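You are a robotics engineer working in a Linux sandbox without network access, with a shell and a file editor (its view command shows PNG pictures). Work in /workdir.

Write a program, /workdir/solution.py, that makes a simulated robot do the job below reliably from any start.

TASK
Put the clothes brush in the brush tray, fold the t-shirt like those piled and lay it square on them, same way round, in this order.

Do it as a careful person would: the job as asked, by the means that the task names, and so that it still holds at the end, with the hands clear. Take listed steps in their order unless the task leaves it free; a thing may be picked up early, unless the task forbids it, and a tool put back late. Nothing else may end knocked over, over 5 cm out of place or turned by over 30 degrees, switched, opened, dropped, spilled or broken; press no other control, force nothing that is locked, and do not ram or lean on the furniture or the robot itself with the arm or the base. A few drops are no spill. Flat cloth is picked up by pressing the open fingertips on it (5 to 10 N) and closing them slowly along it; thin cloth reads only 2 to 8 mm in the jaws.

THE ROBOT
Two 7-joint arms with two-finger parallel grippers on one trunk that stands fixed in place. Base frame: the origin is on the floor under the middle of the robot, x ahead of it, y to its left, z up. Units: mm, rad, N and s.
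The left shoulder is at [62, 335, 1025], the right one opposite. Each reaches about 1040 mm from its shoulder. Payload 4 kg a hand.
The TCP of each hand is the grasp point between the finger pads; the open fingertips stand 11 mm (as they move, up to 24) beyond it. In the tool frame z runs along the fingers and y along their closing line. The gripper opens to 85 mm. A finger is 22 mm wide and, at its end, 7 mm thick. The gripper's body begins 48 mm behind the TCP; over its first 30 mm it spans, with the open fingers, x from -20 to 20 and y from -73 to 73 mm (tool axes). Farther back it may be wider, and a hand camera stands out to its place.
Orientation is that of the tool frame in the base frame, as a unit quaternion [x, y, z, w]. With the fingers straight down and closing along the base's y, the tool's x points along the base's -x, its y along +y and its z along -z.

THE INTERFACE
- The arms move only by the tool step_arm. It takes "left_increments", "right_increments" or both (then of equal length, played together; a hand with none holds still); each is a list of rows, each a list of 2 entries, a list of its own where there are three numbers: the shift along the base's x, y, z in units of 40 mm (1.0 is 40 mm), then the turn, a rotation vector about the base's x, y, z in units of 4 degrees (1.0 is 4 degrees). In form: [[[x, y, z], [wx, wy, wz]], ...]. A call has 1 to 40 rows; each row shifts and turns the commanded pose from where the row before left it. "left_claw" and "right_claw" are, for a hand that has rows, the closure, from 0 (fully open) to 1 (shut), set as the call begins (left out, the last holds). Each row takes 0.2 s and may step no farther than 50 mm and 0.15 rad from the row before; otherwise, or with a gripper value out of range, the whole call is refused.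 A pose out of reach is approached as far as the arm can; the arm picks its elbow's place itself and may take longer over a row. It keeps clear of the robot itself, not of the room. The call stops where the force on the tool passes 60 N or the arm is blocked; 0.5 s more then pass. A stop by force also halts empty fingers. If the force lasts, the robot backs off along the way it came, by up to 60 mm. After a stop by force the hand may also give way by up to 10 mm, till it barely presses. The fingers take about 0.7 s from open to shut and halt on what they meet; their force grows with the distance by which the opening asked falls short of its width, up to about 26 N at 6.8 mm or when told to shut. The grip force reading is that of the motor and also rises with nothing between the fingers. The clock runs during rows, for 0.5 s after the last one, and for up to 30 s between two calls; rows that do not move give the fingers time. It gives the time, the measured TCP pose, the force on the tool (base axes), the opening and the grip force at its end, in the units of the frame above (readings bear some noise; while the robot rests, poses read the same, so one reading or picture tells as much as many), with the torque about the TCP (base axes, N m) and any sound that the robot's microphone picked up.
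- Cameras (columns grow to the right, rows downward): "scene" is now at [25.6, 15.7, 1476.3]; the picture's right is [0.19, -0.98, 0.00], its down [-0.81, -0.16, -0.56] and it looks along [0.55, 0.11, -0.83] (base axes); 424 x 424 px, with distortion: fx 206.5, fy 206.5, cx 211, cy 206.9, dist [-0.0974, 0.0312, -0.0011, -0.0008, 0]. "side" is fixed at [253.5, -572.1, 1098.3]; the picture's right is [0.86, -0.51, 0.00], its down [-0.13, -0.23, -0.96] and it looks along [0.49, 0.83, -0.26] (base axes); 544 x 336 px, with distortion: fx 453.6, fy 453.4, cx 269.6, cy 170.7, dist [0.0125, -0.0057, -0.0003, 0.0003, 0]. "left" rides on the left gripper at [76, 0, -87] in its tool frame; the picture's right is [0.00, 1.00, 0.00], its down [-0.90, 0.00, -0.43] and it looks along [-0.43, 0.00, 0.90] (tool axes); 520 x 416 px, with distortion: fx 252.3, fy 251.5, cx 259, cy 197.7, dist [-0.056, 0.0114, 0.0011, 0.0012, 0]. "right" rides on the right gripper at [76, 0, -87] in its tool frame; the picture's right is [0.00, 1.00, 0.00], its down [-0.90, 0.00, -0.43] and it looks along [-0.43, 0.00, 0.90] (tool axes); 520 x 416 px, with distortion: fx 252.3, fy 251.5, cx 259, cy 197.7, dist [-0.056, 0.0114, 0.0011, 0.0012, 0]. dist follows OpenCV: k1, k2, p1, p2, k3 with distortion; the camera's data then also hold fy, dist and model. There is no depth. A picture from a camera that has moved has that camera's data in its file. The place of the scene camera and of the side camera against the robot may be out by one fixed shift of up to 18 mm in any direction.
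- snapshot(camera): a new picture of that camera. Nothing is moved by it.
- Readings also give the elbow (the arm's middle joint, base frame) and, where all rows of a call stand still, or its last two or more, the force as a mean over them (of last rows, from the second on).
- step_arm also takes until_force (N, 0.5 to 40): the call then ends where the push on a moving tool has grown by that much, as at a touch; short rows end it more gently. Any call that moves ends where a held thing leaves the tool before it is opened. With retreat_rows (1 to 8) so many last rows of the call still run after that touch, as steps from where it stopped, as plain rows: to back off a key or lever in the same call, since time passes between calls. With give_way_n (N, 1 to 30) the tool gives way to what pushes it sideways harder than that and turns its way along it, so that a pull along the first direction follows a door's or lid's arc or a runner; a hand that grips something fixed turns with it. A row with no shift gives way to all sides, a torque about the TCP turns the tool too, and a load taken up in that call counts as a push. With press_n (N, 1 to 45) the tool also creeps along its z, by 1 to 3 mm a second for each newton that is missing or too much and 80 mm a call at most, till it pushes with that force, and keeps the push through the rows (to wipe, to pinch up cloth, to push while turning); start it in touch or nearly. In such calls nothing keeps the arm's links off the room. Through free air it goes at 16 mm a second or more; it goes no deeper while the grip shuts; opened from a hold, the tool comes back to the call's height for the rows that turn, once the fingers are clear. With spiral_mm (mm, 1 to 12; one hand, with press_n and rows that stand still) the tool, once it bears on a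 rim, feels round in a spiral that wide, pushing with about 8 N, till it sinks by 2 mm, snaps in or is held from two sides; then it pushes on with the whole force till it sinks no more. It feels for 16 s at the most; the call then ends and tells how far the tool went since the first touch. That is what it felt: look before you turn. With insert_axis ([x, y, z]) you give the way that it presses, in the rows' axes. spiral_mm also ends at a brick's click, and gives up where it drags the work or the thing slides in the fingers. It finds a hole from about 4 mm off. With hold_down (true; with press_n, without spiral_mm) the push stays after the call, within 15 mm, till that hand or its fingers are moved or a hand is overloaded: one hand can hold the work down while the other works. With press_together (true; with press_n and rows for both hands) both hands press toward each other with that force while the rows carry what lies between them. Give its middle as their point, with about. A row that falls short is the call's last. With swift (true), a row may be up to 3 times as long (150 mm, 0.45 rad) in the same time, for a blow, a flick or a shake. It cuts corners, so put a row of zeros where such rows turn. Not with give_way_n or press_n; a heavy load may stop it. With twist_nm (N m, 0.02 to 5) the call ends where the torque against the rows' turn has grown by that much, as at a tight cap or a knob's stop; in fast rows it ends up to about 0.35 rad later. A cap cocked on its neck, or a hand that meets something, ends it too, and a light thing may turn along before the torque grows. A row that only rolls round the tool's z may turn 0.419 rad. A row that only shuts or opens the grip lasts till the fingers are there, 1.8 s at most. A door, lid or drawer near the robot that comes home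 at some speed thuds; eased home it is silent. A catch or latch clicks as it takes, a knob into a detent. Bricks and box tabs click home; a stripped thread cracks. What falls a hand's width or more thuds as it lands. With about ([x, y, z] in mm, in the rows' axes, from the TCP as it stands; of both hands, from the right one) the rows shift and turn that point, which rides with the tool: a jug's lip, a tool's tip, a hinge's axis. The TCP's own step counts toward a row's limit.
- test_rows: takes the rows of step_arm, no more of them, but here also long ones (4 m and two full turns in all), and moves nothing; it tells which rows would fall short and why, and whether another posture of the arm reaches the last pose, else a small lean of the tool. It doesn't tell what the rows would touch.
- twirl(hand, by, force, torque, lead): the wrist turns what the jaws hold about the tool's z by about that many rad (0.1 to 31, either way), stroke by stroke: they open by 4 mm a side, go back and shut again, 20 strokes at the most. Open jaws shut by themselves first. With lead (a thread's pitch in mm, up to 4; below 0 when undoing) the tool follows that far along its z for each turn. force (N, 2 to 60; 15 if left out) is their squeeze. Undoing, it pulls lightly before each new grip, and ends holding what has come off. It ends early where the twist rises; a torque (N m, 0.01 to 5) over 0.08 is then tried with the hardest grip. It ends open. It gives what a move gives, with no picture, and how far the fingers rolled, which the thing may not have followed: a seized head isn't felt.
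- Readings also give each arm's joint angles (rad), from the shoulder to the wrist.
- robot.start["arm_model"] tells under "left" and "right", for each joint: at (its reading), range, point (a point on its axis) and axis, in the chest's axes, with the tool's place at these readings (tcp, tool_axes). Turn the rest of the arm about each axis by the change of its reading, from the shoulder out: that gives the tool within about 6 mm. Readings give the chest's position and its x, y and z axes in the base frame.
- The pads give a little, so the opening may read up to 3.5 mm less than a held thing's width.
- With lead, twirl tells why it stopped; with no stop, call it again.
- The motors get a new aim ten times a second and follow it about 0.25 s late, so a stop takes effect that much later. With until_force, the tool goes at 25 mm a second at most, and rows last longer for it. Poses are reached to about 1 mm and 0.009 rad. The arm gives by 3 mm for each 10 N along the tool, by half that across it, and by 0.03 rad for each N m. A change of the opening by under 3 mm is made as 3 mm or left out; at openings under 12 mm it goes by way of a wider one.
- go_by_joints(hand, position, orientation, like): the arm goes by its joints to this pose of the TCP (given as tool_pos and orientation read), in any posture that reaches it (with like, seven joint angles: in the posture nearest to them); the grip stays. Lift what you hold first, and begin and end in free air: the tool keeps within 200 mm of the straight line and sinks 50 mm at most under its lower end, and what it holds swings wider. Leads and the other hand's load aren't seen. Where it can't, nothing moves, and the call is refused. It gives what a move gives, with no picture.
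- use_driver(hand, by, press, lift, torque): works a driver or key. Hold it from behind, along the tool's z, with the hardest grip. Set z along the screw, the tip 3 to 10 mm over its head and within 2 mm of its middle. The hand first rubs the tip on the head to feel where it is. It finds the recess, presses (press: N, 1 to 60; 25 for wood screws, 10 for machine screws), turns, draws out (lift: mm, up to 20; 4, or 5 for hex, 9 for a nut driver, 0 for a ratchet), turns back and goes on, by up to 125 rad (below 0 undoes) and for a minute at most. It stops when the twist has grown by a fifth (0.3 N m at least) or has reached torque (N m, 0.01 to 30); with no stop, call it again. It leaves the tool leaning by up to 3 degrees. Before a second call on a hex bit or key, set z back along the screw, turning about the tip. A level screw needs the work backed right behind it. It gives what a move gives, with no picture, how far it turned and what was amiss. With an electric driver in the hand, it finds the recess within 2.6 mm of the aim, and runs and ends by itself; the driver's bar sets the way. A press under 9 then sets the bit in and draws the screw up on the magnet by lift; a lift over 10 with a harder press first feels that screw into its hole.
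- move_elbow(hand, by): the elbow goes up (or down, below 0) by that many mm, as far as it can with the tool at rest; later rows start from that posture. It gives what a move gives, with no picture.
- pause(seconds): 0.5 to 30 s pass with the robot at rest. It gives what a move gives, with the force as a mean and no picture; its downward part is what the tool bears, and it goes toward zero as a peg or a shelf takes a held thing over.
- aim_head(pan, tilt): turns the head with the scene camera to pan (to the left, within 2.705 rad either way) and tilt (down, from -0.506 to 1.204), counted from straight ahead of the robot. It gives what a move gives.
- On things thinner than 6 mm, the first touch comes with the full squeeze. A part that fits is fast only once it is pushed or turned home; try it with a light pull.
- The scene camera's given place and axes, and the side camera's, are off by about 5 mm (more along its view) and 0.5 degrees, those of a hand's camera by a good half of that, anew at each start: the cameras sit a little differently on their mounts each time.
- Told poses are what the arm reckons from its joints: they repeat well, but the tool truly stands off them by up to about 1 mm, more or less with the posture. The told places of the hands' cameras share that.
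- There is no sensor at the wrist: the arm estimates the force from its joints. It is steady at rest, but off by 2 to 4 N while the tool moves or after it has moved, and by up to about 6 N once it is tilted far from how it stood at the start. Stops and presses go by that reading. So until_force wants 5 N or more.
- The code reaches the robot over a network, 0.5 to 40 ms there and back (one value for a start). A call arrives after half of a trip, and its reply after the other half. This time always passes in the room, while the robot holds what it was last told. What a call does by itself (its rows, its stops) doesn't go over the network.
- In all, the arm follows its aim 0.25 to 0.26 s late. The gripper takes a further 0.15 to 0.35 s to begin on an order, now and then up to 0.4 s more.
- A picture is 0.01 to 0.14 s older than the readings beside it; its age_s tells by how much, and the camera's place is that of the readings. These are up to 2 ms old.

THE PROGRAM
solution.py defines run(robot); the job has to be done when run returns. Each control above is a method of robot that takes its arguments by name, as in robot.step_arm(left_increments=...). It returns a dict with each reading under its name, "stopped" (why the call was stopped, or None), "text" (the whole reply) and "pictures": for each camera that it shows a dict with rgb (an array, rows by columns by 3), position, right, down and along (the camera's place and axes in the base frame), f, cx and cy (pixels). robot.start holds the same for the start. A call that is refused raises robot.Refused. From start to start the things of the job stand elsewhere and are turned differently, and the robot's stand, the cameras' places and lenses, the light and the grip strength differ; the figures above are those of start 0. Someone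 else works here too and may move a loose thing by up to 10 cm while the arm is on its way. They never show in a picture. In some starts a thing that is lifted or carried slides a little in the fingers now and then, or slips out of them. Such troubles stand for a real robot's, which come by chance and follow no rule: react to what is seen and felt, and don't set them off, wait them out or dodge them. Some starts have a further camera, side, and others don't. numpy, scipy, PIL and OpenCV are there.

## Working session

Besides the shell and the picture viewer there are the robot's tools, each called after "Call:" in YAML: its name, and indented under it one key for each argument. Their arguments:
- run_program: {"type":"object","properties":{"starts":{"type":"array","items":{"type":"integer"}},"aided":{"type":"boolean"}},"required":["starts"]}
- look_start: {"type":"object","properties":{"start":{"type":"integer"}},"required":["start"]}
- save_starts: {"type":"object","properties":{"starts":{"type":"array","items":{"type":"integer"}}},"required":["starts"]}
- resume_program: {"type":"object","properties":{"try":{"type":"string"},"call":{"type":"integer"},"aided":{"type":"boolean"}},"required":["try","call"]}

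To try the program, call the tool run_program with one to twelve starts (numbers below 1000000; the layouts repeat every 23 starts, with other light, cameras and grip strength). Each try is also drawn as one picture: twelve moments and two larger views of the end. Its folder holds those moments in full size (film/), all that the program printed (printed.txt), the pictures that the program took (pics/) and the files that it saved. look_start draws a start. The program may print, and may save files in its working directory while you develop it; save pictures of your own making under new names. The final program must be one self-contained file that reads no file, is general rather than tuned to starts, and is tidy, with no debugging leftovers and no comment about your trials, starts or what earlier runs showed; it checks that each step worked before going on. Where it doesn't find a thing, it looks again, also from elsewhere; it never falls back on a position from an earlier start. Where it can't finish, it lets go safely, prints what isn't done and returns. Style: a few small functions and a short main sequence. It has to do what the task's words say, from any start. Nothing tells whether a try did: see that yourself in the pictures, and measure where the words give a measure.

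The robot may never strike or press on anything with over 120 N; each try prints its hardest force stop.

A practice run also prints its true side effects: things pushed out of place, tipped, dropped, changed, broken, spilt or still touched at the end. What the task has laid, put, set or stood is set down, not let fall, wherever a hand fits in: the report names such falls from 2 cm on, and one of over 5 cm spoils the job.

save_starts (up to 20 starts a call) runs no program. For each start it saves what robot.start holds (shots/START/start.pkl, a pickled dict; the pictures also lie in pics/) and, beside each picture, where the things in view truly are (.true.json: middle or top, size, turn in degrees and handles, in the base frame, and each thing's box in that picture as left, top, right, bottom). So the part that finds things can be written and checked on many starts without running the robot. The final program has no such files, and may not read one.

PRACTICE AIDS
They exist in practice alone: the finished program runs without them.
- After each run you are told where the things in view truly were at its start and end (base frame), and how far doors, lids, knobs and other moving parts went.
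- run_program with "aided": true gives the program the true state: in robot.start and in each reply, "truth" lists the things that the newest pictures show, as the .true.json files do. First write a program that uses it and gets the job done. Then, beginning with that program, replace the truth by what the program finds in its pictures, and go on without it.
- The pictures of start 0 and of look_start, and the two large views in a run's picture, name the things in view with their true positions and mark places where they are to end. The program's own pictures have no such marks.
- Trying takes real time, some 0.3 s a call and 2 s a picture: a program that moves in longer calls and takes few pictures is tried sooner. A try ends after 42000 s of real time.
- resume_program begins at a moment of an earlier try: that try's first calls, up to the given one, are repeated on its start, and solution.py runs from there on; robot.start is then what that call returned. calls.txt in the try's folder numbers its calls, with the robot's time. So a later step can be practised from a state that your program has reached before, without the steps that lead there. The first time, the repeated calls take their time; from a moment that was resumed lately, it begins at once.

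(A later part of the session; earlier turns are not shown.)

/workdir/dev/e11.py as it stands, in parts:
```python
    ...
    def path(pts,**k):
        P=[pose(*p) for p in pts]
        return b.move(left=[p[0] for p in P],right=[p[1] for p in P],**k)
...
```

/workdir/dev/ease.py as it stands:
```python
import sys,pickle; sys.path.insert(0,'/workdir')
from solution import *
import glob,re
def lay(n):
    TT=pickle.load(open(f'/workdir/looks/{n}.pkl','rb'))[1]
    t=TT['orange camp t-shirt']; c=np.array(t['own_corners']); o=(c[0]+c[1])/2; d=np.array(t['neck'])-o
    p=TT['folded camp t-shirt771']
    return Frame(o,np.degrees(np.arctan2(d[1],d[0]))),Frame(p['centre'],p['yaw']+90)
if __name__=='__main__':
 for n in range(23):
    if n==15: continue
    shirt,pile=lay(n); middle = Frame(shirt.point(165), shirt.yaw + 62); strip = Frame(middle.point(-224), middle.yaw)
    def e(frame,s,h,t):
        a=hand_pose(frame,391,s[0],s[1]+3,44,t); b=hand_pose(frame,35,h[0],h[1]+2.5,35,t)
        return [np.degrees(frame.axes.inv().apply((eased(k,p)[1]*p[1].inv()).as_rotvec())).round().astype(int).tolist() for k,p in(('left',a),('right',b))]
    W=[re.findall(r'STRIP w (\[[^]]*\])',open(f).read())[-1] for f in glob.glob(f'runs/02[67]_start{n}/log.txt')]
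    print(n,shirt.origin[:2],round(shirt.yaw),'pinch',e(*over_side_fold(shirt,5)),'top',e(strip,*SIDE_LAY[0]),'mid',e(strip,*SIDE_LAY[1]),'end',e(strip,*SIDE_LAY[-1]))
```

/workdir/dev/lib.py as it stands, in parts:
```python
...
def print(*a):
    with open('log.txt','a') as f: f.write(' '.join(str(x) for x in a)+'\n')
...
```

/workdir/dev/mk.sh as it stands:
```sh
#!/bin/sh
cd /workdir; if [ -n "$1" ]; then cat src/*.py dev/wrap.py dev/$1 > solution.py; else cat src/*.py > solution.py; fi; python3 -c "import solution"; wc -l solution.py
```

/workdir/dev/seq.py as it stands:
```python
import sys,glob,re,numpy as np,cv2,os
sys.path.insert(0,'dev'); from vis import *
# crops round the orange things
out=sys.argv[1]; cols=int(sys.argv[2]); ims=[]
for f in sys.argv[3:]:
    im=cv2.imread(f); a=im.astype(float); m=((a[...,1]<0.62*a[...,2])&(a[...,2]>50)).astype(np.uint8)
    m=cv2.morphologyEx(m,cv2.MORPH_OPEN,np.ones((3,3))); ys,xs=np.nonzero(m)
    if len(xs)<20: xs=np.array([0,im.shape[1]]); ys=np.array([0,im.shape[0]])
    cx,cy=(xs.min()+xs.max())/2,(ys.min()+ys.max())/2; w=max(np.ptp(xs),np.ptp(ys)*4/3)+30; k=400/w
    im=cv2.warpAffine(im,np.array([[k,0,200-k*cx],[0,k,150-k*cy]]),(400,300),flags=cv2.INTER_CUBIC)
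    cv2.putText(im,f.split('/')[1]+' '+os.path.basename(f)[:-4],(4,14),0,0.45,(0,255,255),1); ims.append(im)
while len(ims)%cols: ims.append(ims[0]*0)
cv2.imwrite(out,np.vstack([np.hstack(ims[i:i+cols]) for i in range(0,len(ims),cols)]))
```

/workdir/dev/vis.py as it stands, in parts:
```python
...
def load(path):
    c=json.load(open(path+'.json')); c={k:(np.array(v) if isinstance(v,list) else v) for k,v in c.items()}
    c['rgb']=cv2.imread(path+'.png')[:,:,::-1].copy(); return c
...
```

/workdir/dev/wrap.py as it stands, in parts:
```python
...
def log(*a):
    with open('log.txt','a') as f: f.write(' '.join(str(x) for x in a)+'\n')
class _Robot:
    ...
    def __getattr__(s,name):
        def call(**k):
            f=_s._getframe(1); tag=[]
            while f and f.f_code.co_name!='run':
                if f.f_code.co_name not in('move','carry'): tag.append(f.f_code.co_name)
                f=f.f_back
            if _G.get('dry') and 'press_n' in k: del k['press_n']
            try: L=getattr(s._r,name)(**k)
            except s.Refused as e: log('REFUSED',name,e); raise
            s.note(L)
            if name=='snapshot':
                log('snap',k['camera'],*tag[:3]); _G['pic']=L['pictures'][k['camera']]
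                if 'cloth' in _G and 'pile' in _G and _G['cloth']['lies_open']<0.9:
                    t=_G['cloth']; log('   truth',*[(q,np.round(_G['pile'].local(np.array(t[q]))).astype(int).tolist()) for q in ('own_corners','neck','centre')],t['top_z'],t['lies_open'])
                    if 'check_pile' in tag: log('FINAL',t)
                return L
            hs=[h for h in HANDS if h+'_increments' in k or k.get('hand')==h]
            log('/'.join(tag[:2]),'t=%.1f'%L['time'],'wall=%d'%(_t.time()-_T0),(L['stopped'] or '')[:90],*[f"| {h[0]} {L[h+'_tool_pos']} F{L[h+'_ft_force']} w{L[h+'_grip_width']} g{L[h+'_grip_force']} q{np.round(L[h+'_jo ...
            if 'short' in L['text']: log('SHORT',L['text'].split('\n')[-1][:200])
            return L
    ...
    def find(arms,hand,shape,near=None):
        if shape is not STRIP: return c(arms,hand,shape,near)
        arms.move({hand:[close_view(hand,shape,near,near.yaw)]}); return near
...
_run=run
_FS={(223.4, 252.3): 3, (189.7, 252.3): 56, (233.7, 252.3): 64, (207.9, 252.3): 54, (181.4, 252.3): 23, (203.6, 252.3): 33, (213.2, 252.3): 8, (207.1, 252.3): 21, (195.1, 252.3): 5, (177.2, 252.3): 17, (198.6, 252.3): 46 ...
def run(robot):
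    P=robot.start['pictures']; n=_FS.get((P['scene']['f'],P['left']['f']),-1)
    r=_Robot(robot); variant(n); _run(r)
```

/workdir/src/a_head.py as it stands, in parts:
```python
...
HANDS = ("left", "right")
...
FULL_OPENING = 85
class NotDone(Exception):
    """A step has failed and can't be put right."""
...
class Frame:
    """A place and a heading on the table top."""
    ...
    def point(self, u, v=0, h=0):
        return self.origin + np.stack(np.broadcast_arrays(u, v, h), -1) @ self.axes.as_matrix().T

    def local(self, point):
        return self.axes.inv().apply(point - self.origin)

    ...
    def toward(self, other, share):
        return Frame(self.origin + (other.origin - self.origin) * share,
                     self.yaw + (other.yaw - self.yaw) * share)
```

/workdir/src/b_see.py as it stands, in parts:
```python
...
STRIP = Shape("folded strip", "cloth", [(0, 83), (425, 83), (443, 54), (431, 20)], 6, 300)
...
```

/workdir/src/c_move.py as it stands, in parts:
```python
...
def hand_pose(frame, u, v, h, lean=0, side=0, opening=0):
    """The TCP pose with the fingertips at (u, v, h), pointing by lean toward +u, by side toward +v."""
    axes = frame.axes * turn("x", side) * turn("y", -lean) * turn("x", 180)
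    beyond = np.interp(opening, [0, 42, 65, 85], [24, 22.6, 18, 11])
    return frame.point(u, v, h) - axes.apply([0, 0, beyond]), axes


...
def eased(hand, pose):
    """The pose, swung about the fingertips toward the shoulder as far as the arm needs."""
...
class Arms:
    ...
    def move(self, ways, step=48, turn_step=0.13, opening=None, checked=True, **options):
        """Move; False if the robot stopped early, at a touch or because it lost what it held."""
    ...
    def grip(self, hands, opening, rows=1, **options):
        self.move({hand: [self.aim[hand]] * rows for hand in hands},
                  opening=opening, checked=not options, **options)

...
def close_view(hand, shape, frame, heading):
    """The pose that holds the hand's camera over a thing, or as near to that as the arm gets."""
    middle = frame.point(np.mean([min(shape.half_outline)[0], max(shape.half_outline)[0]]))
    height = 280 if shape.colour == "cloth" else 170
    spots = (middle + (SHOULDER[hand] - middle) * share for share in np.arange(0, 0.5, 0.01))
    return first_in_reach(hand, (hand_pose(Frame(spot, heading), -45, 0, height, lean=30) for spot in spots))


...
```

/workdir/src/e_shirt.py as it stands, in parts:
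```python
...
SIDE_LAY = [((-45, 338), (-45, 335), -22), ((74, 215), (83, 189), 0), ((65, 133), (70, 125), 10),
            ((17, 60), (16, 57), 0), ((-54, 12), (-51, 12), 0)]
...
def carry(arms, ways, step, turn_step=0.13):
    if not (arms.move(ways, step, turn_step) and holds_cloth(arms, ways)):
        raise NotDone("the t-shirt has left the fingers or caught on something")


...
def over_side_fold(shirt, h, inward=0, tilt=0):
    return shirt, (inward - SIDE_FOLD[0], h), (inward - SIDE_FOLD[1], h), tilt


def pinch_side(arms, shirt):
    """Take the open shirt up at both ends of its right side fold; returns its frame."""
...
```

Call:
run_program:
  starts: [11,34,57,14,37,60,19,42,65,0]
  aided: true

```text
start 11: the program ran to its end; ended at 100 s after 61 calls; force stops 0; side effects: none; picture: runs/032_start11/film.png
truly, at the start (base frame, mm): clothes brush middle [670.0, -102.0, 754.0], turned -3.0 degrees; brush tray top [715.0, -234.0, 744.0], turned -19.0 degrees; orange camp t-shirt middle [751.0, 144.0, 742.0], its own corners (two of the hem, then the upper outer ends) [[501.0, 282.0, 742.0], [540.0, -49.0, 742.0], [895.0, -94.0, 743.0], [835.0, 408.0, 743.0]], the middle of its top edge [952.0, 167.0, 742.0], 100% lying open; brush tray middle [715.0, -234.0, 754.0], turned -19.0 degrees; folded camp t-shirt middle [630.0, 507.0, 771.0], turned -103.0 degrees; folded camp t-shirt middle [626.0, 501.0, 750.0], turned -105.0 degrees
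truly, at the end (base frame, mm): clothes brush middle [718.0, -235.0, 758.0], turned -19.0 degrees; brush tray top [715.0, -234.0, 744.0], turned -19.0 degrees; orange camp t-shirt middle [678.0, 145.0, 748.0], its own corners (two of the hem, then the upper outer ends) [[599.0, -61.0, 742.0], [618.0, -78.0, 742.0], [667.0, 265.0, 745.0], [761.0, 231.0, 741.0]], the middle of its top edge [752.0, 329.0, 742.0], 51% lying open; brush tray middle [715.0, -234.0, 754.0], turned -19.0 degrees
Not done: stop

start 34: the program ran to its end; ended at 94 s after 64 calls; force stops 0; side effects: none; picture: runs/032_start34/film.png
truly, at the start (base frame, mm): clothes brush middle [670.0, -102.0, 754.0], turned -3.0 degrees; brush tray top [715.0, -234.0, 744.0], turned -19.0 degrees; orange camp t-shirt middle [751.0, 144.0, 742.0], its own corners (two of the hem, then the upper outer ends) [[501.0, 282.0, 742.0], [540.0, -49.0, 742.0], [895.0, -94.0, 743.0], [835.0, 408.0, 743.0]], the middle of its top edge [952.0, 167.0, 742.0], 100% lying open; brush tray middle [715.0, -234.0, 754.0], turned -19.0 degrees
truly, at the end (base frame, mm): clothes brush middle [717.0, -235.0, 758.0], turned -19.0 degrees; brush tray top [715.0, -234.0, 744.0], turned -19.0 degrees; orange camp t-shirt middle [680.0, 145.0, 749.0], its own corners (two of the hem, then the upper outer ends) [[561.0, -55.0, 742.0], [609.0, -51.0, 742.0], [700.0, 266.0, 749.0], [721.0, 212.0, 741.0]], the middle of its top edge [743.0, 330.0, 742.0], 48% lying open; brush tray middle [715.0, -234.0, 754.0], turned -19.0 degrees
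Not done: stop

start 57: the program ran to its end; ended at 103 s after 63 calls; force stops 0; side effects: none; picture: runs/032_start57/film.png
truly, at the start (base frame, mm): clothes brush middle [670.0, -102.0, 754.0], turned -3.0 degrees; brush tray top [715.0, -234.0, 744.0], turned -19.0 degrees; orange camp t-shirt middle [751.0, 144.0, 742.0], its own corners (two of the hem, then the upper outer ends) [[501.0, 282.0, 742.0], [540.0, -49.0, 742.0], [895.0, -93.0, 743.0], [835.0, 408.0, 743.0]], the middle of its top edge [952.0, 168.0, 742.0], 100% lying open; brush tray middle [715.0, -234.0, 754.0], turned -19.0 degrees
truly, at the end (base frame, mm): clothes brush middle [705.0, -229.0, 758.0], turned -30.0 degrees; brush tray top [715.0, -234.0, 744.0], turned -19.0 degrees; orange camp t-shirt middle [676.0, 151.0, 748.0], its own corners (two of the hem, then the upper outer ends) [[603.0, -56.0, 741.0], [600.0, -66.0, 746.0], [661.0, 280.0, 750.0], [758.0, 229.0, 741.0]], the middle of its top edge [751.0, 333.0, 742.0], 50% lying open; brush tray middle [715.0, -234.0, 754.0], turned -19.0 degrees
Not done: stop

start 14: the program ran to its end; ended at 101 s after 63 calls; force stops 0; side effects: none; picture: runs/032_start14/film.png
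truly, at the start (base frame, mm): clothes brush middle [688.0, -88.0, 754.0], turned 13.0 degrees; brush tray top [720.0, -232.0, 744.0], turned -34.0 degrees; orange camp t-shirt middle [760.0, 140.0, 742.0], its own corners (two of the hem, then the upper outer ends) [[531.0, 310.0, 742.0], [526.0, -23.0, 742.0], [871.0, -114.0, 743.0], [879.0, 391.0, 743.0]], the middle of its top edge [963.0, 137.0, 742.0], 100% lying open; brush tray middle [720.0, -232.0, 754.0], turned -34.0 degrees; folded camp t-shirt middle [658.0, 522.0, 771.0], turned -86.0 degrees; folded camp t-shirt middle [660.0, 517.0, 750.0], turned -88.0 degrees
truly, at the end (base frame, mm): clothes brush middle [721.0, -235.0, 758.0], turned -34.0 degrees; brush tray top [720.0, -232.0, 744.0], turned -34.0 degrees; orange camp t-shirt middle [689.0, 155.0, 748.0], its own corners (two of the hem, then the upper outer ends) [[587.0, -40.0, 742.0], [592.0, -52.0, 742.0], [695.0, 282.0, 748.0], [766.0, 218.0, 741.0]], the middle of its top edge [788.0, 326.0, 742.0], 51% lying open; brush tray middle [720.0, -232.0, 754.0], turned -34.0 degrees
Not done: stop

start 37: the program ran to its end; ended at 105 s after 64 calls; force stops 0; side effects: none; picture: runs/032_start37/film.png
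truly, at the start (base frame, mm): clothes brush middle [688.0, -88.0, 754.0], turned 13.0 degrees; brush tray top [720.0, -232.0, 744.0], turned -34.0 degrees; orange camp t-shirt middle [760.0, 140.0, 742.0], its own corners (two of the hem, then the upper outer ends) [[531.0, 310.0, 742.0], [526.0, -23.0, 742.0], [871.0, -114.0, 743.0], [879.0, 391.0, 743.0]], the middle of its top edge [963.0, 137.0, 742.0], 100% lying open; brush tray middle [720.0, -232.0, 754.0], turned -34.0 degrees
truly, at the end (base frame, mm): clothes brush middle [721.0, -232.0, 758.0], turned -33.0 degrees; brush tray top [720.0, -232.0, 744.0], turned -34.0 degrees; orange camp t-shirt middle [695.0, 150.0, 750.0], its own corners (two of the hem, then the upper outer ends) [[555.0, -25.0, 742.0], [594.0, -53.0, 744.0], [725.0, 272.0, 746.0], [756.0, 203.0, 741.0]], the middle of its top edge [779.0, 326.0, 742.0], 44% lying open; brush tray middle [720.0, -232.0, 754.0], turned -34.0 degrees
Not done: stop

start 60: the program ran to its end; ended at 104 s after 64 calls; force stops 0; side effects: none; picture: runs/032_start60/film.png
truly, at the start (base frame, mm): clothes brush middle [688.0, -88.0, 754.0], turned 13.0 degrees; brush tray top [720.0, -232.0, 744.0], turned -34.0 degrees; orange camp t-shirt middle [760.0, 140.0, 742.0], its own corners (two of the hem, then the upper outer ends) [[531.0, 310.0, 742.0], [526.0, -23.0, 742.0], [871.0, -114.0, 743.0], [879.0, 391.0, 743.0]], the middle of its top edge [963.0, 137.0, 742.0], 100% lying open; brush tray middle [720.0, -232.0, 754.0], turned -34.0 degrees
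truly, at the end (base frame, mm): clothes brush middle [723.0, -231.0, 758.0], turned -34.0 degrees; brush tray top [720.0, -232.0, 744.0], turned -34.0 degrees; orange camp t-shirt middle [686.0, 155.0, 748.0], its own corners (two of the hem, then the upper outer ends) [[572.0, -37.0, 742.0], [580.0, -46.0, 747.0], [707.0, 276.0, 745.0], [758.0, 220.0, 741.0]], the middle of its top edge [779.0, 327.0, 742.0], 49% lying open; brush tray middle [720.0, -232.0, 754.0], turned -34.0 degrees
Not done: stop

start 19: the program ran to its end; ended at 99 s after 63 calls; force stops 0; side effects: none; picture: runs/032_start19/film.png
truly, at the start (base frame, mm): clothes brush middle [664.0, -68.0, 754.0], turned 7.0 degrees; brush tray top [720.0, -276.0, 744.0], turned -30.0 degrees; orange camp t-shirt middle [744.0, 150.0, 742.0], its own corners (two of the hem, then the upper outer ends) [[491.0, 281.0, 742.0], [539.0, -48.0, 742.0], [894.0, -84.0, 743.0], [822.0, 416.0, 743.0]], the middle of its top edge [945.0, 179.0, 742.0], 100% lying open; brush tray middle [720.0, -276.0, 754.0], turned -30.0 degrees
truly, at the end (base frame, mm): clothes brush middle [721.0, -275.0, 758.0], turned -31.0 degrees; brush tray top [720.0, -276.0, 744.0], turned -30.0 degrees; orange camp t-shirt middle [669.0, 154.0, 747.0], its own corners (two of the hem, then the upper outer ends) [[613.0, -54.0, 742.0], [639.0, -76.0, 742.0], [653.0, 280.0, 747.0], [754.0, 243.0, 741.0]], the middle of its top edge [738.0, 339.0, 742.0], 51% lying open; brush tray middle [720.0, -276.0, 754.0], turned -30.0 degrees
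Not done: stop

start 42: the program ran to its end; ended at 100 s after 63 calls; force stops 0; side effects: none; picture: runs/032_start42/film.png
truly, at the start (base frame, mm): clothes brush middle [664.0, -68.0, 754.0], turned 7.0 degrees; brush tray top [720.0, -276.0, 744.0], turned -30.0 degrees; orange camp t-shirt middle [744.0, 150.0, 742.0], its own corners (two of the hem, then the upper outer ends) [[491.0, 281.0, 742.0], [539.0, -48.0, 742.0], [894.0, -84.0, 743.0], [822.0, 416.0, 743.0]], the middle of its top edge [945.0, 179.0, 742.0], 100% lying open; brush tray middle [720.0, -276.0, 754.0], turned -30.0 degrees
truly, at the end (base frame, mm): clothes brush middle [721.0, -276.0, 758.0], turned -30.0 degrees; brush tray top [720.0, -276.0, 744.0], turned -30.0 degrees; orange camp t-shirt middle [679.0, 147.0, 749.0], its own corners (two of the hem, then the upper outer ends) [[602.0, -67.0, 742.0], [631.0, -62.0, 742.0], [694.0, 261.0, 745.0], [764.0, 222.0, 741.0]], the middle of its top edge [745.0, 331.0, 752.0], 47% lying open; brush tray middle [720.0, -276.0, 754.0], turned -30.0 degrees
Not done: stop

start 65: the program ran to its end; ended at 101 s after 64 calls; force stops 0; side effects: none; picture: runs/032_start65/film.png
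truly, at the start (base frame, mm): clothes brush middle [664.0, -68.0, 754.0], turned 7.0 degrees; brush tray top [720.0, -276.0, 744.0], turned -30.0 degrees; orange camp t-shirt middle [744.0, 150.0, 742.0], its own corners (two of the hem, then the upper outer ends) [[491.0, 281.0, 742.0], [539.0, -48.0, 742.0], [894.0, -84.0, 743.0], [822.0, 416.0, 743.0]], the middle of its top edge [945.0, 179.0, 742.0], 100% lying open; brush tray middle [720.0, -276.0, 754.0], turned -30.0 degrees
truly, at the end (base frame, mm): clothes brush middle [721.0, -276.0, 758.0], turned -30.0 degrees; brush tray top [720.0, -276.0, 744.0], turned -30.0 degrees; orange camp t-shirt middle [674.0, 153.0, 748.0], its own corners (two of the hem, then the upper outer ends) [[572.0, -55.0, 742.0], [597.0, -61.0, 742.0], [698.0, 268.0, 745.0], [763.0, 227.0, 741.0]], the middle of its top edge [741.0, 336.0, 750.0], 49% lying open; brush tray middle [720.0, -276.0, 754.0], turned -30.0 degrees
Not done: stop

start 0: the program ran to its end; ended at 99 s after 61 calls; force stops 0; side effects: none; picture: runs/032_start0/film.png
truly, at the start (base frame, mm): clothes brush middle [692.0, 77.0, 754.0], turned 13.0 degrees; brush tray top [717.0, -78.0, 744.0], turned 9.0 degrees; orange camp t-shirt middle [704.0, 292.0, 742.0], its own corners (two of the hem, then the upper outer ends) [[441.0, 403.0, 742.0], [515.0, 78.0, 742.0], [872.0, 71.0, 743.0], [760.0, 563.0, 743.0]], the middle of its top edge [901.0, 337.0, 742.0], 100% lying open; folded camp t-shirt middle [538.0, 631.0, 771.0], turned -90.0 degrees; folded camp t-shirt middle [537.0, 620.0, 750.0], turned -92.0 degrees; brush tray middle [717.0, -78.0, 754.0], turned 9.0 degrees
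truly, at the end (base frame, mm): clothes brush middle [716.0, -77.0, 758.0], turned 9.0 degrees; brush tray top [717.0, -78.0, 744.0], turned 9.0 degrees; orange camp t-shirt middle [631.0, 288.0, 748.0], its own corners (two of the hem, then the upper outer ends) [[567.0, 76.0, 742.0], [576.0, 65.0, 746.0], [615.0, 412.0, 752.0], [710.0, 379.0, 741.0]], the middle of its top edge [690.0, 476.0, 742.0], 51% lying open; brush tray middle [717.0, -78.0, 754.0], turned 9.0 degrees
Not done: stop
```

```bash
cd /workdir; for n in 11 34 57 14 37 60 19 42 65 0; do d=runs/031_start$n; grep -h -E 'variant|  T (pinch|top|snap|laid)|STRIP' $d/log.txt | sed 's/, /,/g; s/ mid \[[^]]*\]//'; done
```

```text
grep: runs/031_start11/log.txt: No such file or directory
grep: runs/031_start34/log.txt: No such file or directory
grep: runs/031_start57/log.txt: No such file or directory
grep: runs/031_start14/log.txt: No such file or directory
grep: runs/031_start37/log.txt: No such file or directory
grep: runs/031_start60/log.txt: No such file or directory
grep: runs/031_start19/log.txt: No such file or directory
grep: runs/031_start42/log.txt: No such file or directory
grep: runs/031_start65/log.txt: No such file or directory
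grep: runs/031_start0/log.txt: No such file or directory
```

```bash
cd /workdir; for n in 11 34 57 14 37 60 19 42 65 0; do d=runs/032_start$n; grep -h -E 'variant|  T (pinch|snap)|STRIP' $d/log.txt | sed 's/, /,/g; s/ mid \[[^]]*\]//'; done; grep -E 'brush|tray' runs/032_start57/log.txt | cut -c1-170; python3 dev/seq.py pics/s.png 4 $(for n in 11 34 57 14 37 60 19 42 65 0; do ls runs/032_start$n/pics/*_side.png | tail -1; done)
```

```text
variant 11 (0,0)
  T pinch [[-2,131,2],[-3,-116,4],[342,-211,2],[345,217,2],[431,-37,3],[230,-14,12]]
  T snap [[-4,-59,133],[1,-62,309],[348,-70,212],[338,-19,37],[429,-49,286],[229,-45,251]]
  STRIP w [162,163,169,176,177,179,185] u -2 479 logo -8.1 flaps [[12,4,2],[3,-19,2],[342,52,5],[342,-48,1],[431,-6,2]] 764.0
variant 34 (0,2)
  T pinch [[-4,130,2],[4,-112,2],[345,-210,2],[341,219,2],[430,-33,2],[229,-13,12]]
  T snap [[-7,-23,134],[18,-63,296],[348,-90,219],[324,-11,41],[423,-55,272],[228,-49,250]]
  STRIP w [171,172,169,166,163,161,142] u 1 479 logo -6.3 flaps [[-2,27,2],[21,-15,2],[348,28,9],[307,-13,1],[424,14,2]] 773.0
variant 57 (25,2)
  T pinch [[-2,132,2],[1,-122,2],[347,-212,2],[343,220,2],[431,-33,3],[230,-12,12]]
  T snap [[0,-63,154],[3,-61,317],[353,-86,240],[341,-31,62],[430,-54,311],[231,-48,275]]
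  STRIP w [160,161,171,174,175,173,177] u -4 479 logo -4.5 flaps [[13,-4,1],[3,-4,6],[348,60,10],[334,-49,1],[429,-6,2]] 766.0
variant 14 (0,0)
  T pinch [[-3,131,2],[0,-119,2],[345,-211,2],[342,218,2],[431,-34,3],[229,-14,13]]
  T snap [[-3,-57,130],[4,-61,295],[348,-91,217],[338,-12,39],[429,-55,284],[231,-46,252]]
  STRIP w [159,161,167,172,173,173,176] u -2 479 logo -4.5 flaps [[12,-6,2],[4,-16,2],[346,56,8],[325,-37,1],[430,-4,2]] 765.0
variant 37 (0,2)
  T pinch [[0,139,2],[-1,-111,2],[343,-211,3],[347,221,2],[431,-32,2],[230,-10,12]]
  T snap [[0,-10,124],[2,-65,301],[349,-88,219],[329,-16,41],[425,-53,274],[229,-48,248]]
  STRIP w [140,144,152,155,157,155,153] u 0 479 logo 6.2 flaps [[9,31,2],[4,-17,4],[351,32,6],[307,-30,1],[425,12,2]] 771.0
variant 60 (25,2)
  T pinch [[-1,130,2],[2,-124,2],[349,-210,2],[343,219,2],[431,-34,2],[231,-13,12]]
  T snap [[-1,-47,153],[5,-61,317],[352,-80,242],[338,-18,66],[430,-56,308],[233,-49,277]]
  STRIP w [162,160,164,168,168,166,166] u 0 479 logo -3.7 flaps [[10,1,2],[6,-10,7],[348,41,5],[325,-32,1],[429,4,2]] 766.0
variant 19 (0,0)
  T pinch [[7,142,2],[-2,-112,5],[343,-211,2],[356,217,2],[434,-40,3],[234,-12,13]]
  T snap [[8,-65,118],[0,-63,311],[350,-73,214],[351,-18,37],[432,-50,289],[234,-45,248]]
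  STRIP w [158,162,166,175,175,178,179] u 2 479 logo -2.6 flaps [[18,-10,2],[5,-41,2],[348,55,7],[344,-52,1],[430,-7,2]] 763.0
variant 21 (0,0)
  T pinch [[-4,127,2],[-1,-113,2],[343,-209,2],[339,215,2],[429,-37,2],[227,-15,13]]
  T snap [[-8,-35,132],[18,-59,295],[346,-77,214],[334,-31,37],[429,-47,285],[227,-46,253]]
  STRIP w [159,158,163,165,166,168,170] u -4 443 logo -2.2 flaps [[3,-1,2],[17,-27,2],[342,25,5],[330,-55,1],[425,1,12]] 769.0
variant 65 (25,2)
  T pinch [[-3,128,2],[4,-125,2],[347,-210,2],[341,217,2],[432,-35,4],[230,-14,14]]
  T snap [[-6,-42,158],[5,-57,321],[352,-85,242],[338,-37,63],[431,-51,312],[231,-47,279]]
  STRIP w [173,171,168,164,163,161,160] u -2 479 logo -1.8 flaps [[0,16,2],[4,-9,2],[347,17,5],[332,-58,1],[426,2,10]] 771.0
variant 0 (0,0)
  T pinch [[-1,132,2],[-1,-120,2],[344,-214,2],[345,217,2],[430,-36,4],[230,-14,13]]
  T snap [[-2,-64,129],[1,-64,299],[349,-71,212],[340,-20,37],[430,-49,286],[230,-45,251]]
  STRIP w [163,163,172,174,176,178,177] u -2 479 logo -6.6 flaps [[12,2,2],[4,-9,6],[348,49,12],[342,-52,1],[430,-6,2]] 765.0
  see tray 0.98 [ 715. -236.] -20.0 err [ 0.7 -1.9] -1.0
  see tray 0.99 [ 715. -236.] -20.0 err [ 0.7 -1.9] -1.0
  see tray 0.99 [ 714. -235.] -20.0 err [-0.6 -1.3] -1.0
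  see tray 0.99 [ 719. -235.] -20.0 err [4.1 0.4] -1.0
  see brush 0.51 [ 673. -107.] -1.0 err [ 3.3 -4.8] 2.0
  see brush 0.98 [ 670. -104.] -4.0 err [ 0.1 -2. ] -1.0
  see brush 0.98 [ 672. -101.] -4.0 err [1.9 1.1] -1.0
  see tray 0.99 [ 717. -233.] -20.0 err [1.6 1.6] -1.0
pick_brush/stow_brush t=36.6 wall=41  | r [664.8, -101.9, 853.4] F[-1.0, 1.3, -1.4] w85.0 g0.1 q[0.6, 0.8, 0.3, 1.3, -0.2, 0.8, -0.4]
snap right picture pick_brush stow_brush
  see brush 0.98 [ 673. -101.] -4.0 err [2.9 1.2] -1.0
pick_brush/stow_brush t=38.6 wall=43  | r [664.7, -100.5, 819.2] F[-1.1, 0.8, -0.2] w62.3 g0.0 q[0.6, 0.9, 0.3, 1.3, -0.2, 0.7, -0.4]
pick_brush/stow_brush t=40.8 wall=45  | r [665.0, -100.8, 774.4] F[0.5, -1.0, -0.1] w62.3 g0.0 q[0.6, 0.9, 0.3, 1.4, -0.2, 0.6, -0.4]
grip/pick_brush t=42.6 wall=48  | r [665.0, -100.8, 774.7] F[0.7, -1.0, -0.3] w39.9 g40.8 q[0.6, 0.9, 0.3, 1.4, -0.2, 0.6, -0.4]
rise/set_brush_down t=43.5 wall=49  | r [664.8, -101.0, 817.0] F[-1.0, -0.4, -1.3] w39.9 g40.6 q[0.6, 0.9, 0.3, 1.3, -0.2, 0.7, -0.4]
set_brush_down/stow_brush t=45.2 wall=51 stopped in row 5 (right hand): the held thing left the tool; the commanded pose is now the | r [711.7, -231.3, 815.2] F[0.3, 0.4,
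grip/stow_brush t=46.5 wall=53  | r [711.6, -231.3, 815.1] F[0.2, 0.5, -1.0] w50.0 g0.1 q[0.4, 0.9, 0.4, 1.3, -0.2, 0.8, -0.4]
rise/stow_brush t=47.7 wall=54  | r [711.5, -231.6, 895.8] F[0.6, -0.3, -1.2] w50.0 g0.0 q[0.4, 0.8, 0.4, 1.2, -0.2, 1.0, -0.4]
  see brush 0.99 [ 706. -229.] -30.0 err [0.9 0.5] 0.0
  see brush 0.99 [ 706. -230.] -30.0 err [ 1.4 -0.4] 0.0
  see tray 0.83 [ 713. -234.] -19.5 err [-1.9 -0.7] -0.5
stow_brush t=55.1 wall=62  | r [527.4, -199.0, 1130.0] F[0.7, 0.5, -0.6] w85.0 g0.0 q[0.9, 0.1, 0.5, 1.7, 0.2, 0.9, -0.4]
```

View /workdir/pics/s.png

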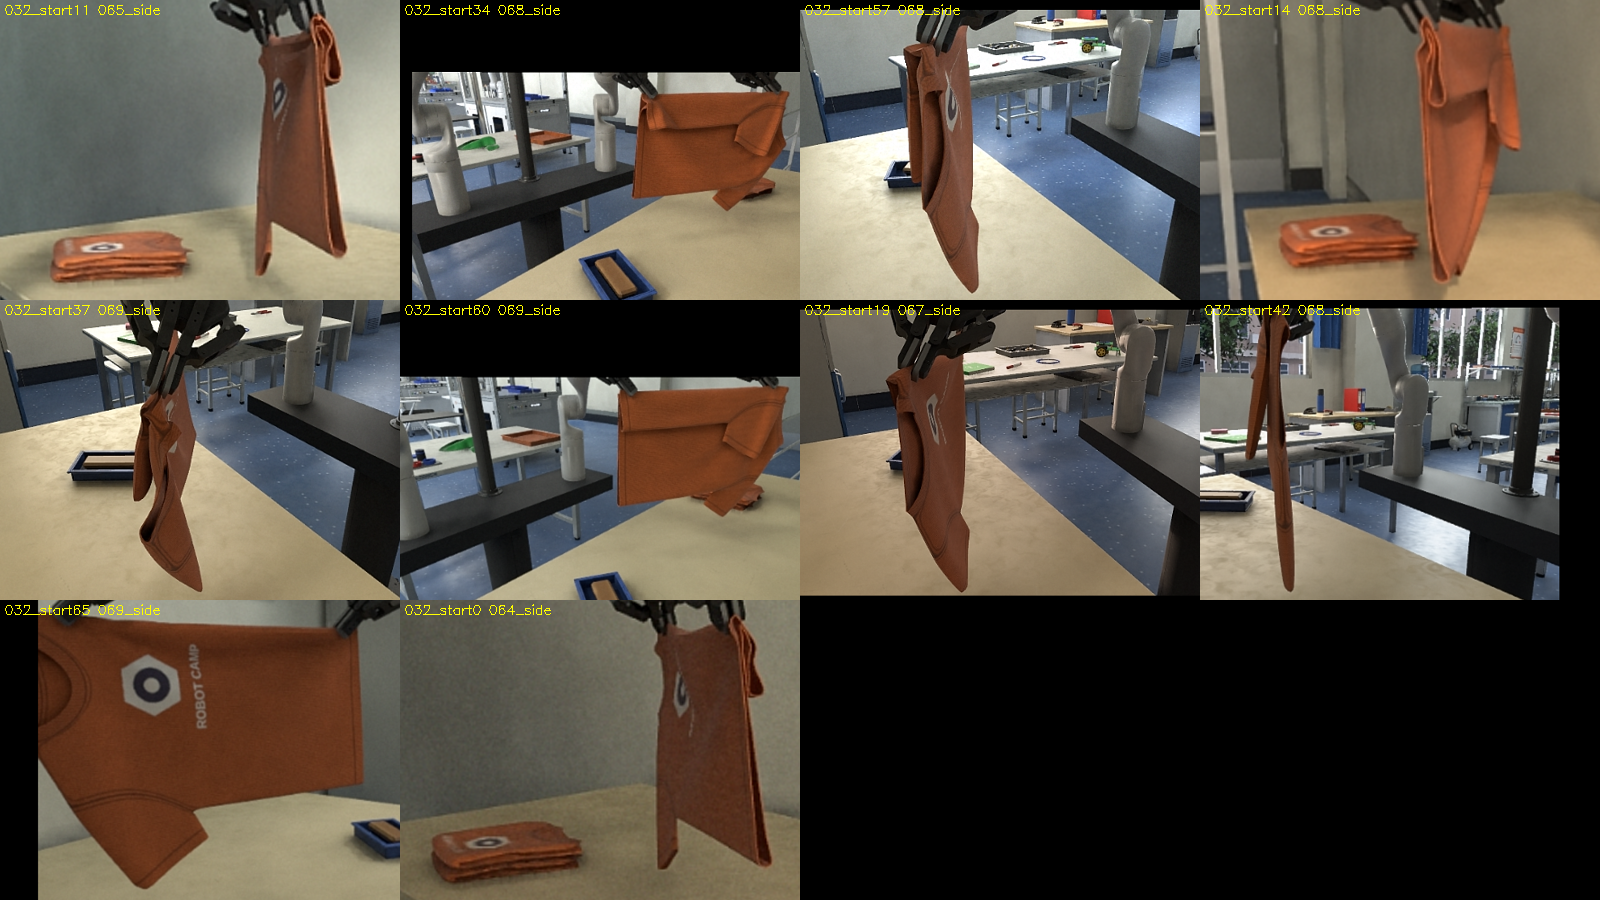

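```bash
cd /workdir; cat > dev/span.py <<'E'
import sys,re,numpy as np; sys.path.insert(0,'dev')
from ease import lay,Frame
for d in sys.argv[1:]:
    n=int(d.split('start')[1]); shirt,_=lay(n%23); L=open(d+'/log.txt').read().split('\n')
    i=[k for k,l in enumerate(L) if l.startswith('grip/pinch_side')][-1]
    def g(l): return [(np.array(eval(a)),np.array(eval(b)),float(w),float(f)) for a,b,w,f in re.findall(r'\| . (\[[^]]*\]) F(\[[^]]*\]) w([\d.]+) g([\d.]+)',l)]
    a,b,c=g(L[i-1]),g(L[i]),g(L[i+1]); t=g([l for l in L if l.startswith('fold_sides')][0])
    loc=lambda x:shirt.axes.inv().apply(x).round(1).tolist()
    st=[l for l in L if 'STRIP' in l][0]
    print(d[5:],'creep L',loc(b[0][0]-a[0][0]),'R',loc(b[1][0]-a[1][0]),'slack',round(np.linalg.norm(b[0][0]-b[1][0])-np.linalg.norm(t[0][0]-t[1][0]),1),'w',t[0][2],t[1][2],'g',t[0][3],'Fy',t[0][1][1],t[1][1][1],re.search(r'w (\[[^]]*\])',st).group(1).replace(' ',''),st.split('], [')[-1])
E
python3 dev/span.py runs/032_* runs/027_* | sed 's/, /,/g'
```

```text
032_start0 creep L [6.9,-0.4,1.0] R [4.7,1.0,0.8] slack 3.3 w 4.4 4.0 g 3.6 Fy -0.8 0.8 [163,163,172,174,176,178,177] 430,-6,2]] 765.0
032_start11 creep L [10.6,-0.3,-0.3] R [6.5,1.5,0.9] slack 5.7 w 4.3 3.1 g 3.2 Fy 2.6 2.8 [162,163,169,176,177,179,185] 431,-6,2]] 764.0
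032_start14 creep L [9.5,-1.1,0.9] R [5.4,0.7,0.7] slack 1.9 w 4.0 4.0 g 42.3 Fy -1.6 0.5 [159,161,167,172,173,173,176] 430,-4,2]] 765.0
032_start19 creep L [7.1,-1.2,-0.5] R [4.3,0.7,0.7] slack 3.6 w 4.4 2.8 g 5.2 Fy 0.3 -1.0 [158,162,166,175,175,178,179] 430,-7,2]] 763.0
032_start34 creep L [8.4,-2.5,0.3] R [6.9,1.0,-1.7] slack 1.0 w 3.2 2.8 g 26.9 Fy -1.5 -0.3 [171,172,169,166,163,161,142] 424,14,2]] 773.0
032_start37 creep L [7.2,-2.3,0.9] R [4.6,0.4,0.3] slack 4.4 w 2.9 4.0 g 32.3 Fy 1.5 -1.1 [140,144,152,155,157,155,153] 425,12,2]] 771.0
032_start42 creep L [5.6,-1.0,1.2] R [5.5,0.7,1.0] slack -0.2 w 3.9 3.9 g 6.0 Fy 1.3 1.8 [159,158,163,165,166,168,170] 425,1,12]] 769.0
032_start57 creep L [9.8,-2.9,0.2] R [4.1,-0.7,1.3] slack 5.8 w 3.8 3.1 g 40.7 Fy -0.1 -1.4 [160,161,171,174,175,173,177] 429,-6,2]] 766.0
032_start60 creep L [7.0,-2.0,0.5] R [3.6,1.0,0.1] slack 2.9 w 4.8 4.4 g 6.2 Fy -2.0 1.6 [162,160,164,168,168,166,166] 429,4,2]] 766.0
032_start65 creep L [4.7,-1.9,0.1] R [7.5,2.4,-0.2] slack -2.0 w 4.3 4.1 g 24.9 Fy -0.4 -0.4 [173,171,168,164,163,161,160] 426,2,10]] 771.0
027_start0 creep L [8.0,-0.6,0.9] R [5.8,1.5,-0.8] slack 3.1 w 4.0 3.6 g 6.9 Fy -2.0 0.9 [172,171,172,172,175,173,179] 431,0,2]] 763.0
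027_start10 creep L [6.9,-1.3,1.0] R [3.7,0.4,1.0] slack 2.2 w 3.3 3.6 g 25.1 Fy -1.2 1.7 [161,165,169,174,172,175,173] 421,-6,4]] 768.0
027_start11 creep L [10.8,-2.2,0.3] R [6.7,3.7,0.5] slack 0.7 w 4.7 3.9 g 3.8 Fy 2.1 3.3 [191,181,169,166,165,161,151] 425,18,2]] 767.0
027_start13 creep L [4.2,-0.4,1.2] R [7.2,1.8,-1.0] slack -0.6 w 3.7 2.8 g 9.2 Fy -1.8 0.6 [172,172,172,175,174,177,180] 431,-1,2]] 764.0
027_start14 creep L [9.6,-1.6,0.7] R [5.5,0.8,0.8] slack 2.3 w 4.0 4.8 g 7.9 Fy -1.0 -0.7 [177,165,160,155,160,154,146] 421,28,5]] 771.0
027_start18 creep L [6.0,-1.7,0.6] R [4.5,0.5,-0.6] slack 1.2 w 4.6 4.2 g 9.9 Fy -0.5 1.6 [158,162,171,173,173,171,171] 429,-4,2]] 766.0
027_start19 creep L [8.2,-1.6,-0.1] R [3.0,1.1,0.9] slack 4.1 w 2.8 4.4 g 22.7 Fy -0.7 -2.0 [171,173,174,177,173,174,168] 427,11,2]] 764.0
027_start21 creep L [5.4,-2.1,0.8] R [5.2,1.5,0.7] slack 0.8 w 4.0 2.3 g 41.9 Fy -1.7 1.0 [162,165,172,176,175,174,174] 428,-10,2]] 765.0
027_start22 creep L [5.6,-2.1,1.2] R [4.8,1.2,0.9] slack -0.8 w 4.4 4.0 g 24.8 Fy -0.3 -1.6 [151,156,164,169,167,168,166] 430,-3,2]] 765.0
027_start3 creep L [6.8,-1.5,0.8] R [3.4,0.4,1.2] slack 3.9 w 3.6 3.6 g 5.5 Fy -1.6 -0.9 [170,169,171,174,174,176,175] 427,1,2]] 770.0
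027_start6 creep L [4.9,-0.7,1.2] R [3.9,0.7,0.2] slack 2.1 w 4.5 3.5 g 3.0 Fy -2.0 1.6 [173,172,172,173,174,173,176] 429,-5,2]] 765.0
027_start8 creep L [7.6,-1.3,1.0] R [4.2,1.0,0.4] slack 3.8 w 3.5 4.1 g 5.9 Fy 1.0 0.9 [173,170,171,173,171,173,177] 429,1,2]] 769.0
```

```bash
cd /workdir; for n in 34 37 42 65; do d=runs/032_start$n; grep -h -E '  T (top|snap|laid)' $d/log.txt | sed 's/, /,/g'; done; grep -h -E '^(fold_sides|hover|grip/pinch)' runs/032_start37/log.txt runs/032_start14/log.txt | sed 's/, /,/g' | cut -c1-230
```

```text
  T top [[-8,-17,136],[18,-61,297],[347,-91,220],[324,-5,42],[424,-54,272],[228,-47,250]]
  T snap [[-7,-23,134],[18,-63,296],[348,-90,219],[324,-11,41],[423,-55,272],[228,-49,250]]
  T laid [[-2,45,2],[18,-2,3],[347,38,10],[306,-3,1],[424,27,2],[229,10,10]]
  T top [[0,-2,125],[1,-62,300],[347,-90,220],[329,-7,42],[424,-52,274],[230,-46,248]]
  T snap [[0,-10,124],[2,-65,301],[349,-88,219],[329,-16,41],[425,-53,274],[229,-48,248]]
  T laid [[10,42,2],[5,-6,3],[353,42,5],[310,-21,1],[427,25,2],[232,5,11]]
  T top [[-9,-36,132],[17,-58,295],[346,-74,213],[335,-26,37],[428,-47,285],[227,-46,253]]
  T snap [[-8,-35,132],[18,-59,295],[346,-77,214],[334,-31,37],[429,-47,285],[227,-46,253]]
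  T laid [[2,10,2],[17,-18,2],[343,29,4],[330,-51,1],[425,11,14],[231,8,9]]
  T top [[-4,-42,157],[5,-57,319],[352,-79,241],[338,-17,64],[432,-45,312],[231,-44,278]]
  T snap [[-6,-42,158],[5,-57,321],[352,-85,242],[338,-37,63],[431,-51,312],[231,-47,279]]
  T laid [[2,34,2],[5,9,2],[350,26,5],[333,-49,1],[429,12,9],[233,10,9]]
hover/pinch_side t=73.9 wall=106  | l [902.2,52.9,909.6] F[1.9,-0.4,0.1] w85.1 g0.0 q[0.5,1.1,0.2,0.7,0.2,0.6,-0.6] | r [549.6,60.0,913.2] F[-1.8,0.6,1.1] w85.1 g0.2 q[1.3,0.7,0.8,1.6,-0.1,0.5,-0.8]
hover/pinch_side t=76.5 wall=111  | l [902.0,53.1,800.0] F[2.8,0.0,-1.0] w42.0 g0.0 q[0.5,1.3,0.2,0.8,0.2,0.4,-0.7] | r [548.9,59.1,802.7] F[-1.4,-1.0,0.5] w42.5 g0.1 q[1.3,0.9,0.7,1.7,-0.1,0.3,-0.9]
hover/pinch_side t=77.5 wall=117  | l [902.7,52.1,765.9] F[-0.1,0.7,-0.2] w42.0 g0.1 q[0.5,1.3,0.3,0.7,0.2,0.4,-0.7] | r [549.4,59.8,767.6] F[-0.5,-2.2,0.7] w42.5 g0.0 q[1.3,1.0,0.7,1.7,-0.1,0.2,-0.9]
grip/pinch_side t=83.2 wall=228  | l [909.9,49.7,766.8] F[-2.8,0.2,7.1] w2.9 g31.8 q[0.5,1.3,0.3,0.7,0.2,0.4,-0.7] | r [554.0,60.1,767.9] F[-1.4,-2.2,7.8] w4.4 g7.5 q[1.3,1.0,0.7,1.7,-0.1,0.2,-0.9]
hover/pinch_side t=84.9 wall=259  | l [901.7,56.2,811.4] F[2.7,0.0,-0.9] w2.9 g32.0 q[0.5,1.2,0.2,0.8,0.2,0.5,-0.6] | r [547.8,60.6,816.9] F[-0.8,-0.9,-1.3] w4.4 g6.6 q[1.3,0.9,0.7,1.7,-0.1,0.3,-0.8]
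fold_sides t=88.8 wall=315  | l [800.2,254.1,1119.8] F[0.9,1.5,0.0] w2.9 g32.3 q[0.6,0.8,0.7,0.9,0.2,1.0,-1.6] | r [627.3,-52.1,1121.1] F[-1.2,-1.1,0.0] w4.0 g6.0 q[0.3,0.3,-0.1,1.5,-0.1,0.6,0.8]
fold_sides t=91.3 wall=352 
fold_sides t=95.7 wall=443  | l [813.5,247.2,772.9] F[0.9,0.6,1.2] w2.9 g32.1 q[0.5,1.4,0.6,0.6,0.2,1.2,-1.6] | r [643.1,-60.7,774.4] F[-0.1,-1.1,1.1] w4.0 g5.9 q[-0.1,1.0,-0.5,1.6,-0.3,0.2,1.2]
fold_sides t=98.5 wall=481  | l [846.3,229.1,879.7] F[0.4,0.0,0.0] w24.9 g0.0 q[0.6,1.2,0.7,0.9,0.2,0.8,-1.8] | r [673.1,-77.2,881.4] F[-2.0,-1.8,0.2] w24.9 g0.1 q[0.1,0.7,-0.3,1.7,-0.3,0.1,1.2]
fold_sides t=101.1 wall=484  | l [665.8,89.8,1040.6] F[0.7,2.2,-0.1] w85.1 g0.1 q[0.7,0.9,0.5,0.5,0.1,1.7,-1.5] | r [549.4,-189.0,1037.9] F[-3.1,-1.2,0.1] w85.1 g0.1 q[-1.1,1.0,-1.4,2.0,-0.3,0.3,1.5]
hover/pinch_side t=73.2 wall=104  | l [901.9,50.0,910.7] F[1.4,-0.5,-2.4] w85.2 g0.0 q[0.4,1.1,0.1,0.7,0.3,0.6,-0.6] | r [551.1,61.9,911.1] F[1.1,0.0,0.1] w84.8 g0.1 q[1.3,0.7,0.7,1.6,0.0,0.5,-0.9]
hover/pinch_side t=75.8 wall=108  | l [902.4,50.4,801.4] F[1.2,-1.2,-0.7] w41.6 g0.1 q[0.5,1.3,0.2,0.8,0.3,0.4,-0.7] | r [551.2,61.7,801.9] F[0.4,1.1,0.2] w42.4 g0.0 q[1.3,0.9,0.6,1.7,-0.0,0.3,-0.9]
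hover/pinch_side t=77.4 wall=121  | l [902.2,50.6,766.0] F[1.0,0.1,-0.3] w41.6 g0.2 q[0.5,1.3,0.2,0.8,0.3,0.4,-0.7] | r [551.4,61.5,767.3] F[2.0,0.5,-0.2] w42.4 g0.0 q[1.3,1.0,0.6,1.7,-0.0,0.2,-1.0]
grip/pinch_side t=83.2 wall=236  | l [911.7,49.4,766.9] F[-1.7,0.4,7.6] w4.0 g42.5 q[0.5,1.3,0.2,0.7,0.3,0.4,-0.7] | r [556.8,62.1,768.0] F[1.7,-1.5,8.6] w4.4 g6.2 q[1.3,1.0,0.6,1.7,-0.0,0.2,-1.0]
hover/pinch_side t=84.8 wall=268  | l [902.2,50.9,810.5] F[1.3,-2.3,-2.7] w4.0 g42.7 q[0.5,1.2,0.2,0.7,0.3,0.5,-0.7] | r [549.0,61.5,816.0] F[1.1,0.3,0.0] w4.0 g5.6 q[1.3,0.9,0.7,1.7,-0.0,0.3,-0.9]
fold_sides t=88.7 wall=332  | l [804.2,253.5,1117.5] F[0.9,-1.6,-2.5] w4.0 g42.3 q[0.6,0.8,0.6,0.9,0.3,1.0,-1.6] | r [628.0,-52.6,1121.0] F[1.5,0.5,-0.3] w4.0 g4.8 q[0.3,0.3,-0.2,1.5,-0.0,0.6,0.8]
fold_sides t=93.0 wall=425  | l [816.1,247.1,772.1] F[1.5,-2.0,-1.4] w3.6 g43.4 q[0.5,1.4,0.5,0.6,0.3,1.1,-1.6] | r [642.4,-60.5,773.9] F[0.7,-0.5,0.1] w4.0 g4.4 q[-0.1,1.0,-0.5,1.6,-0.2,0.2,1.1]
fold_sides t=96.0 wall=467  | l [849.3,227.4,879.0] F[1.5,-1.7,-1.4] w24.8 g0.0 q[0.6,1.2,0.6,0.9,0.3,0.8,-1.8] | r [673.4,-78.2,881.6] F[0.9,-0.3,-0.5] w25.2 g0.0 q[0.1,0.7,-0.3,1.7,-0.2,0.1,1.1]
fold_sides t=98.2 wall=471  | l [666.9,89.3,1040.5] F[0.5,-0.3,-2.2] w85.2 g0.0 q[0.7,0.9,0.4,0.6,0.2,1.7,-1.5] | r [549.5,-189.3,1037.9] F[1.5,-1.7,-0.7] w85.2 g0.1 q[-1.1,1.1,-1.5,2.0,-0.2,0.3,1.4]
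```

```bash
cd /workdir; python3 - <<'E'
import pickle,glob,re
T={}
for f in glob.glob('shots/*/start.pkl'):
    s=pickle.load(open(f,'rb')); T[(s['pictures']['scene']['f'],s['pictures']['scene']['cx'],s['pictures']['left']['cy'])]=int(f.split('/')[1])
print(len(T),len(glob.glob('shots/*/start.pkl')),sorted(T.values()))
s=open('dev/wrap.py').read()
a=s.index('_FS=')
s=s[:a]+'_FS='+repr(T)+'''
def run(robot):
    P=robot.start['pictures']; n=_FS.get((P['scene']['f'],P['scene']['cx'],P['left']['cy']),-1)
    r=_Robot(robot); variant(n); _run(r)
'''
open('dev/wrap.py','w').write(s)
import json
for t in json.load(open('shots/38/pics/000_scene.true.json'))['things']: print(t)
E
cat > dev/x2.py <<'E'
def tr(tag,F):
    t=_G['cloth']; log('  T',tag,F.local(np.array(t['own_corners']+[t['neck'],t['centre']])).round().astype(int).tolist())
def on_side_fold(places,stretch=0):
    ways = {hand: [] for hand in HANDS}
    for frame, shoulder, hem, tilt in places:
        ways["left"].append(eased("left", hand_pose(frame, UL+stretch/2, shoulder[0], shoulder[1] + 3, 44, tilt)))
        ways["right"].append(eased("right", hand_pose(frame, UR-stretch/2, hem[0], hem[1] + 2.5, 35, tilt)))
    return ways
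def fold_sides(arms, shirt):
    shirt = pinch_side(arms, shirt); tr('pinch',shirt)
    middle = Frame(shirt.point(165), shirt.yaw + 62)
    strip = Frame(middle.point(-224), middle.yaw); log('stripframe',strip.origin,strip.yaw)
    carry(arms, on_side_fold(over_side_fold(shirt.toward(strip, k), 60 + 300 * k, 40 * k, -24 * k)
                             for k in np.arange(1, 9) / 8), step=48); tr('top',strip)
    carry(arms,on_side_fold([over_side_fold(strip,360,40,-24)]*3,ST),48)
    with suppress(Exception): arms.robot.snapshot(camera='side')
    tr('snap',strip)
    carry(arms, on_side_fold(((strip, *place) for place in SIDE_LAY),ST), step=28); tr('laid',strip)
    arms.grip(HANDS, 25)
    arms.move(on_side_fold([over_side_fold(strip, 20, 4, -5), over_side_fold(strip, 120, -11, -20)],ST), step=30)
    arms.move({"left": [close_view("left", STRIP, strip, strip.yaw)],
               "right": [hand_pose(Frame((560, -170), 62), 0, 0, 290, lean=70)]},
              opening=FULL_OPENING, checked=False)
    find(arms,'left',STRIP,strip)
    raise NotDone('stop')
def variant(n):
    global UL,UR,ST
    UL,UR,ST=(391,35,7) if n in (34,37,42,65) else (403,25,7) if n in (11,14,57,60,8,31) else (403,35,7); log('variant',n,(UL,UR,ST))
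E
dev/mk.sh x2.py
```

```text
41 43 [0, 1, 2, 3, 4, 5, 6, 7, 8, 9, 10, 11, 12, 13, 14, 15, 17, 18, 19, 20, 21, 22, 23, 28, 31, 33, 34, 37, 38, 41, 44, 45, 46, 51, 54, 56, 57, 60, 64, 65, 68]
{'name': 'clothes brush', 'centre': [589.0, 33.0, 754.0], 'size': [130.0, 40.0, 28.0], 'yaw': -9.0, 'tilt': 0, 'foot_top_z': [740.0, 768.0], 'box': [221, 210, 238, 236]}
{'name': 'brush tray', 'top': [625.0, -151.0, 744.0], 'size': [152.0, 72.0], 'yaw': 23.0}
{'name': 'orange camp t-shirt', 'centre': [765.0, 241.0, 742.0], 'corners': [[877.0, -13.0, 743.0], [882.0, 492.0, 743.0], [535.0, 410.0, 742.0], [531.0, 77.0, 742.0]], 'top_z': 748.0, 'own_corners': [[535.0, 410.0, 742.0], [531.0, 77.0, 742.0], [877.0, -13.0, 743.0], [882.0, 492.0, 743.0]], 'lies_open': 1.0, 'neck': [967.0, 238.0, 742.0], 'box': [144, 163, 246, 234]}
{'name': 'brush tray', 'centre': [625.0, -151.0, 754.0], 'size': [180.0, 100.0, 28.0], 'yaw': 23.0, 'tilt': 0, 'foot_top_z': [740.0, 768.0], 'box': [255, 203, 292, 242]}
622 solution.py
```

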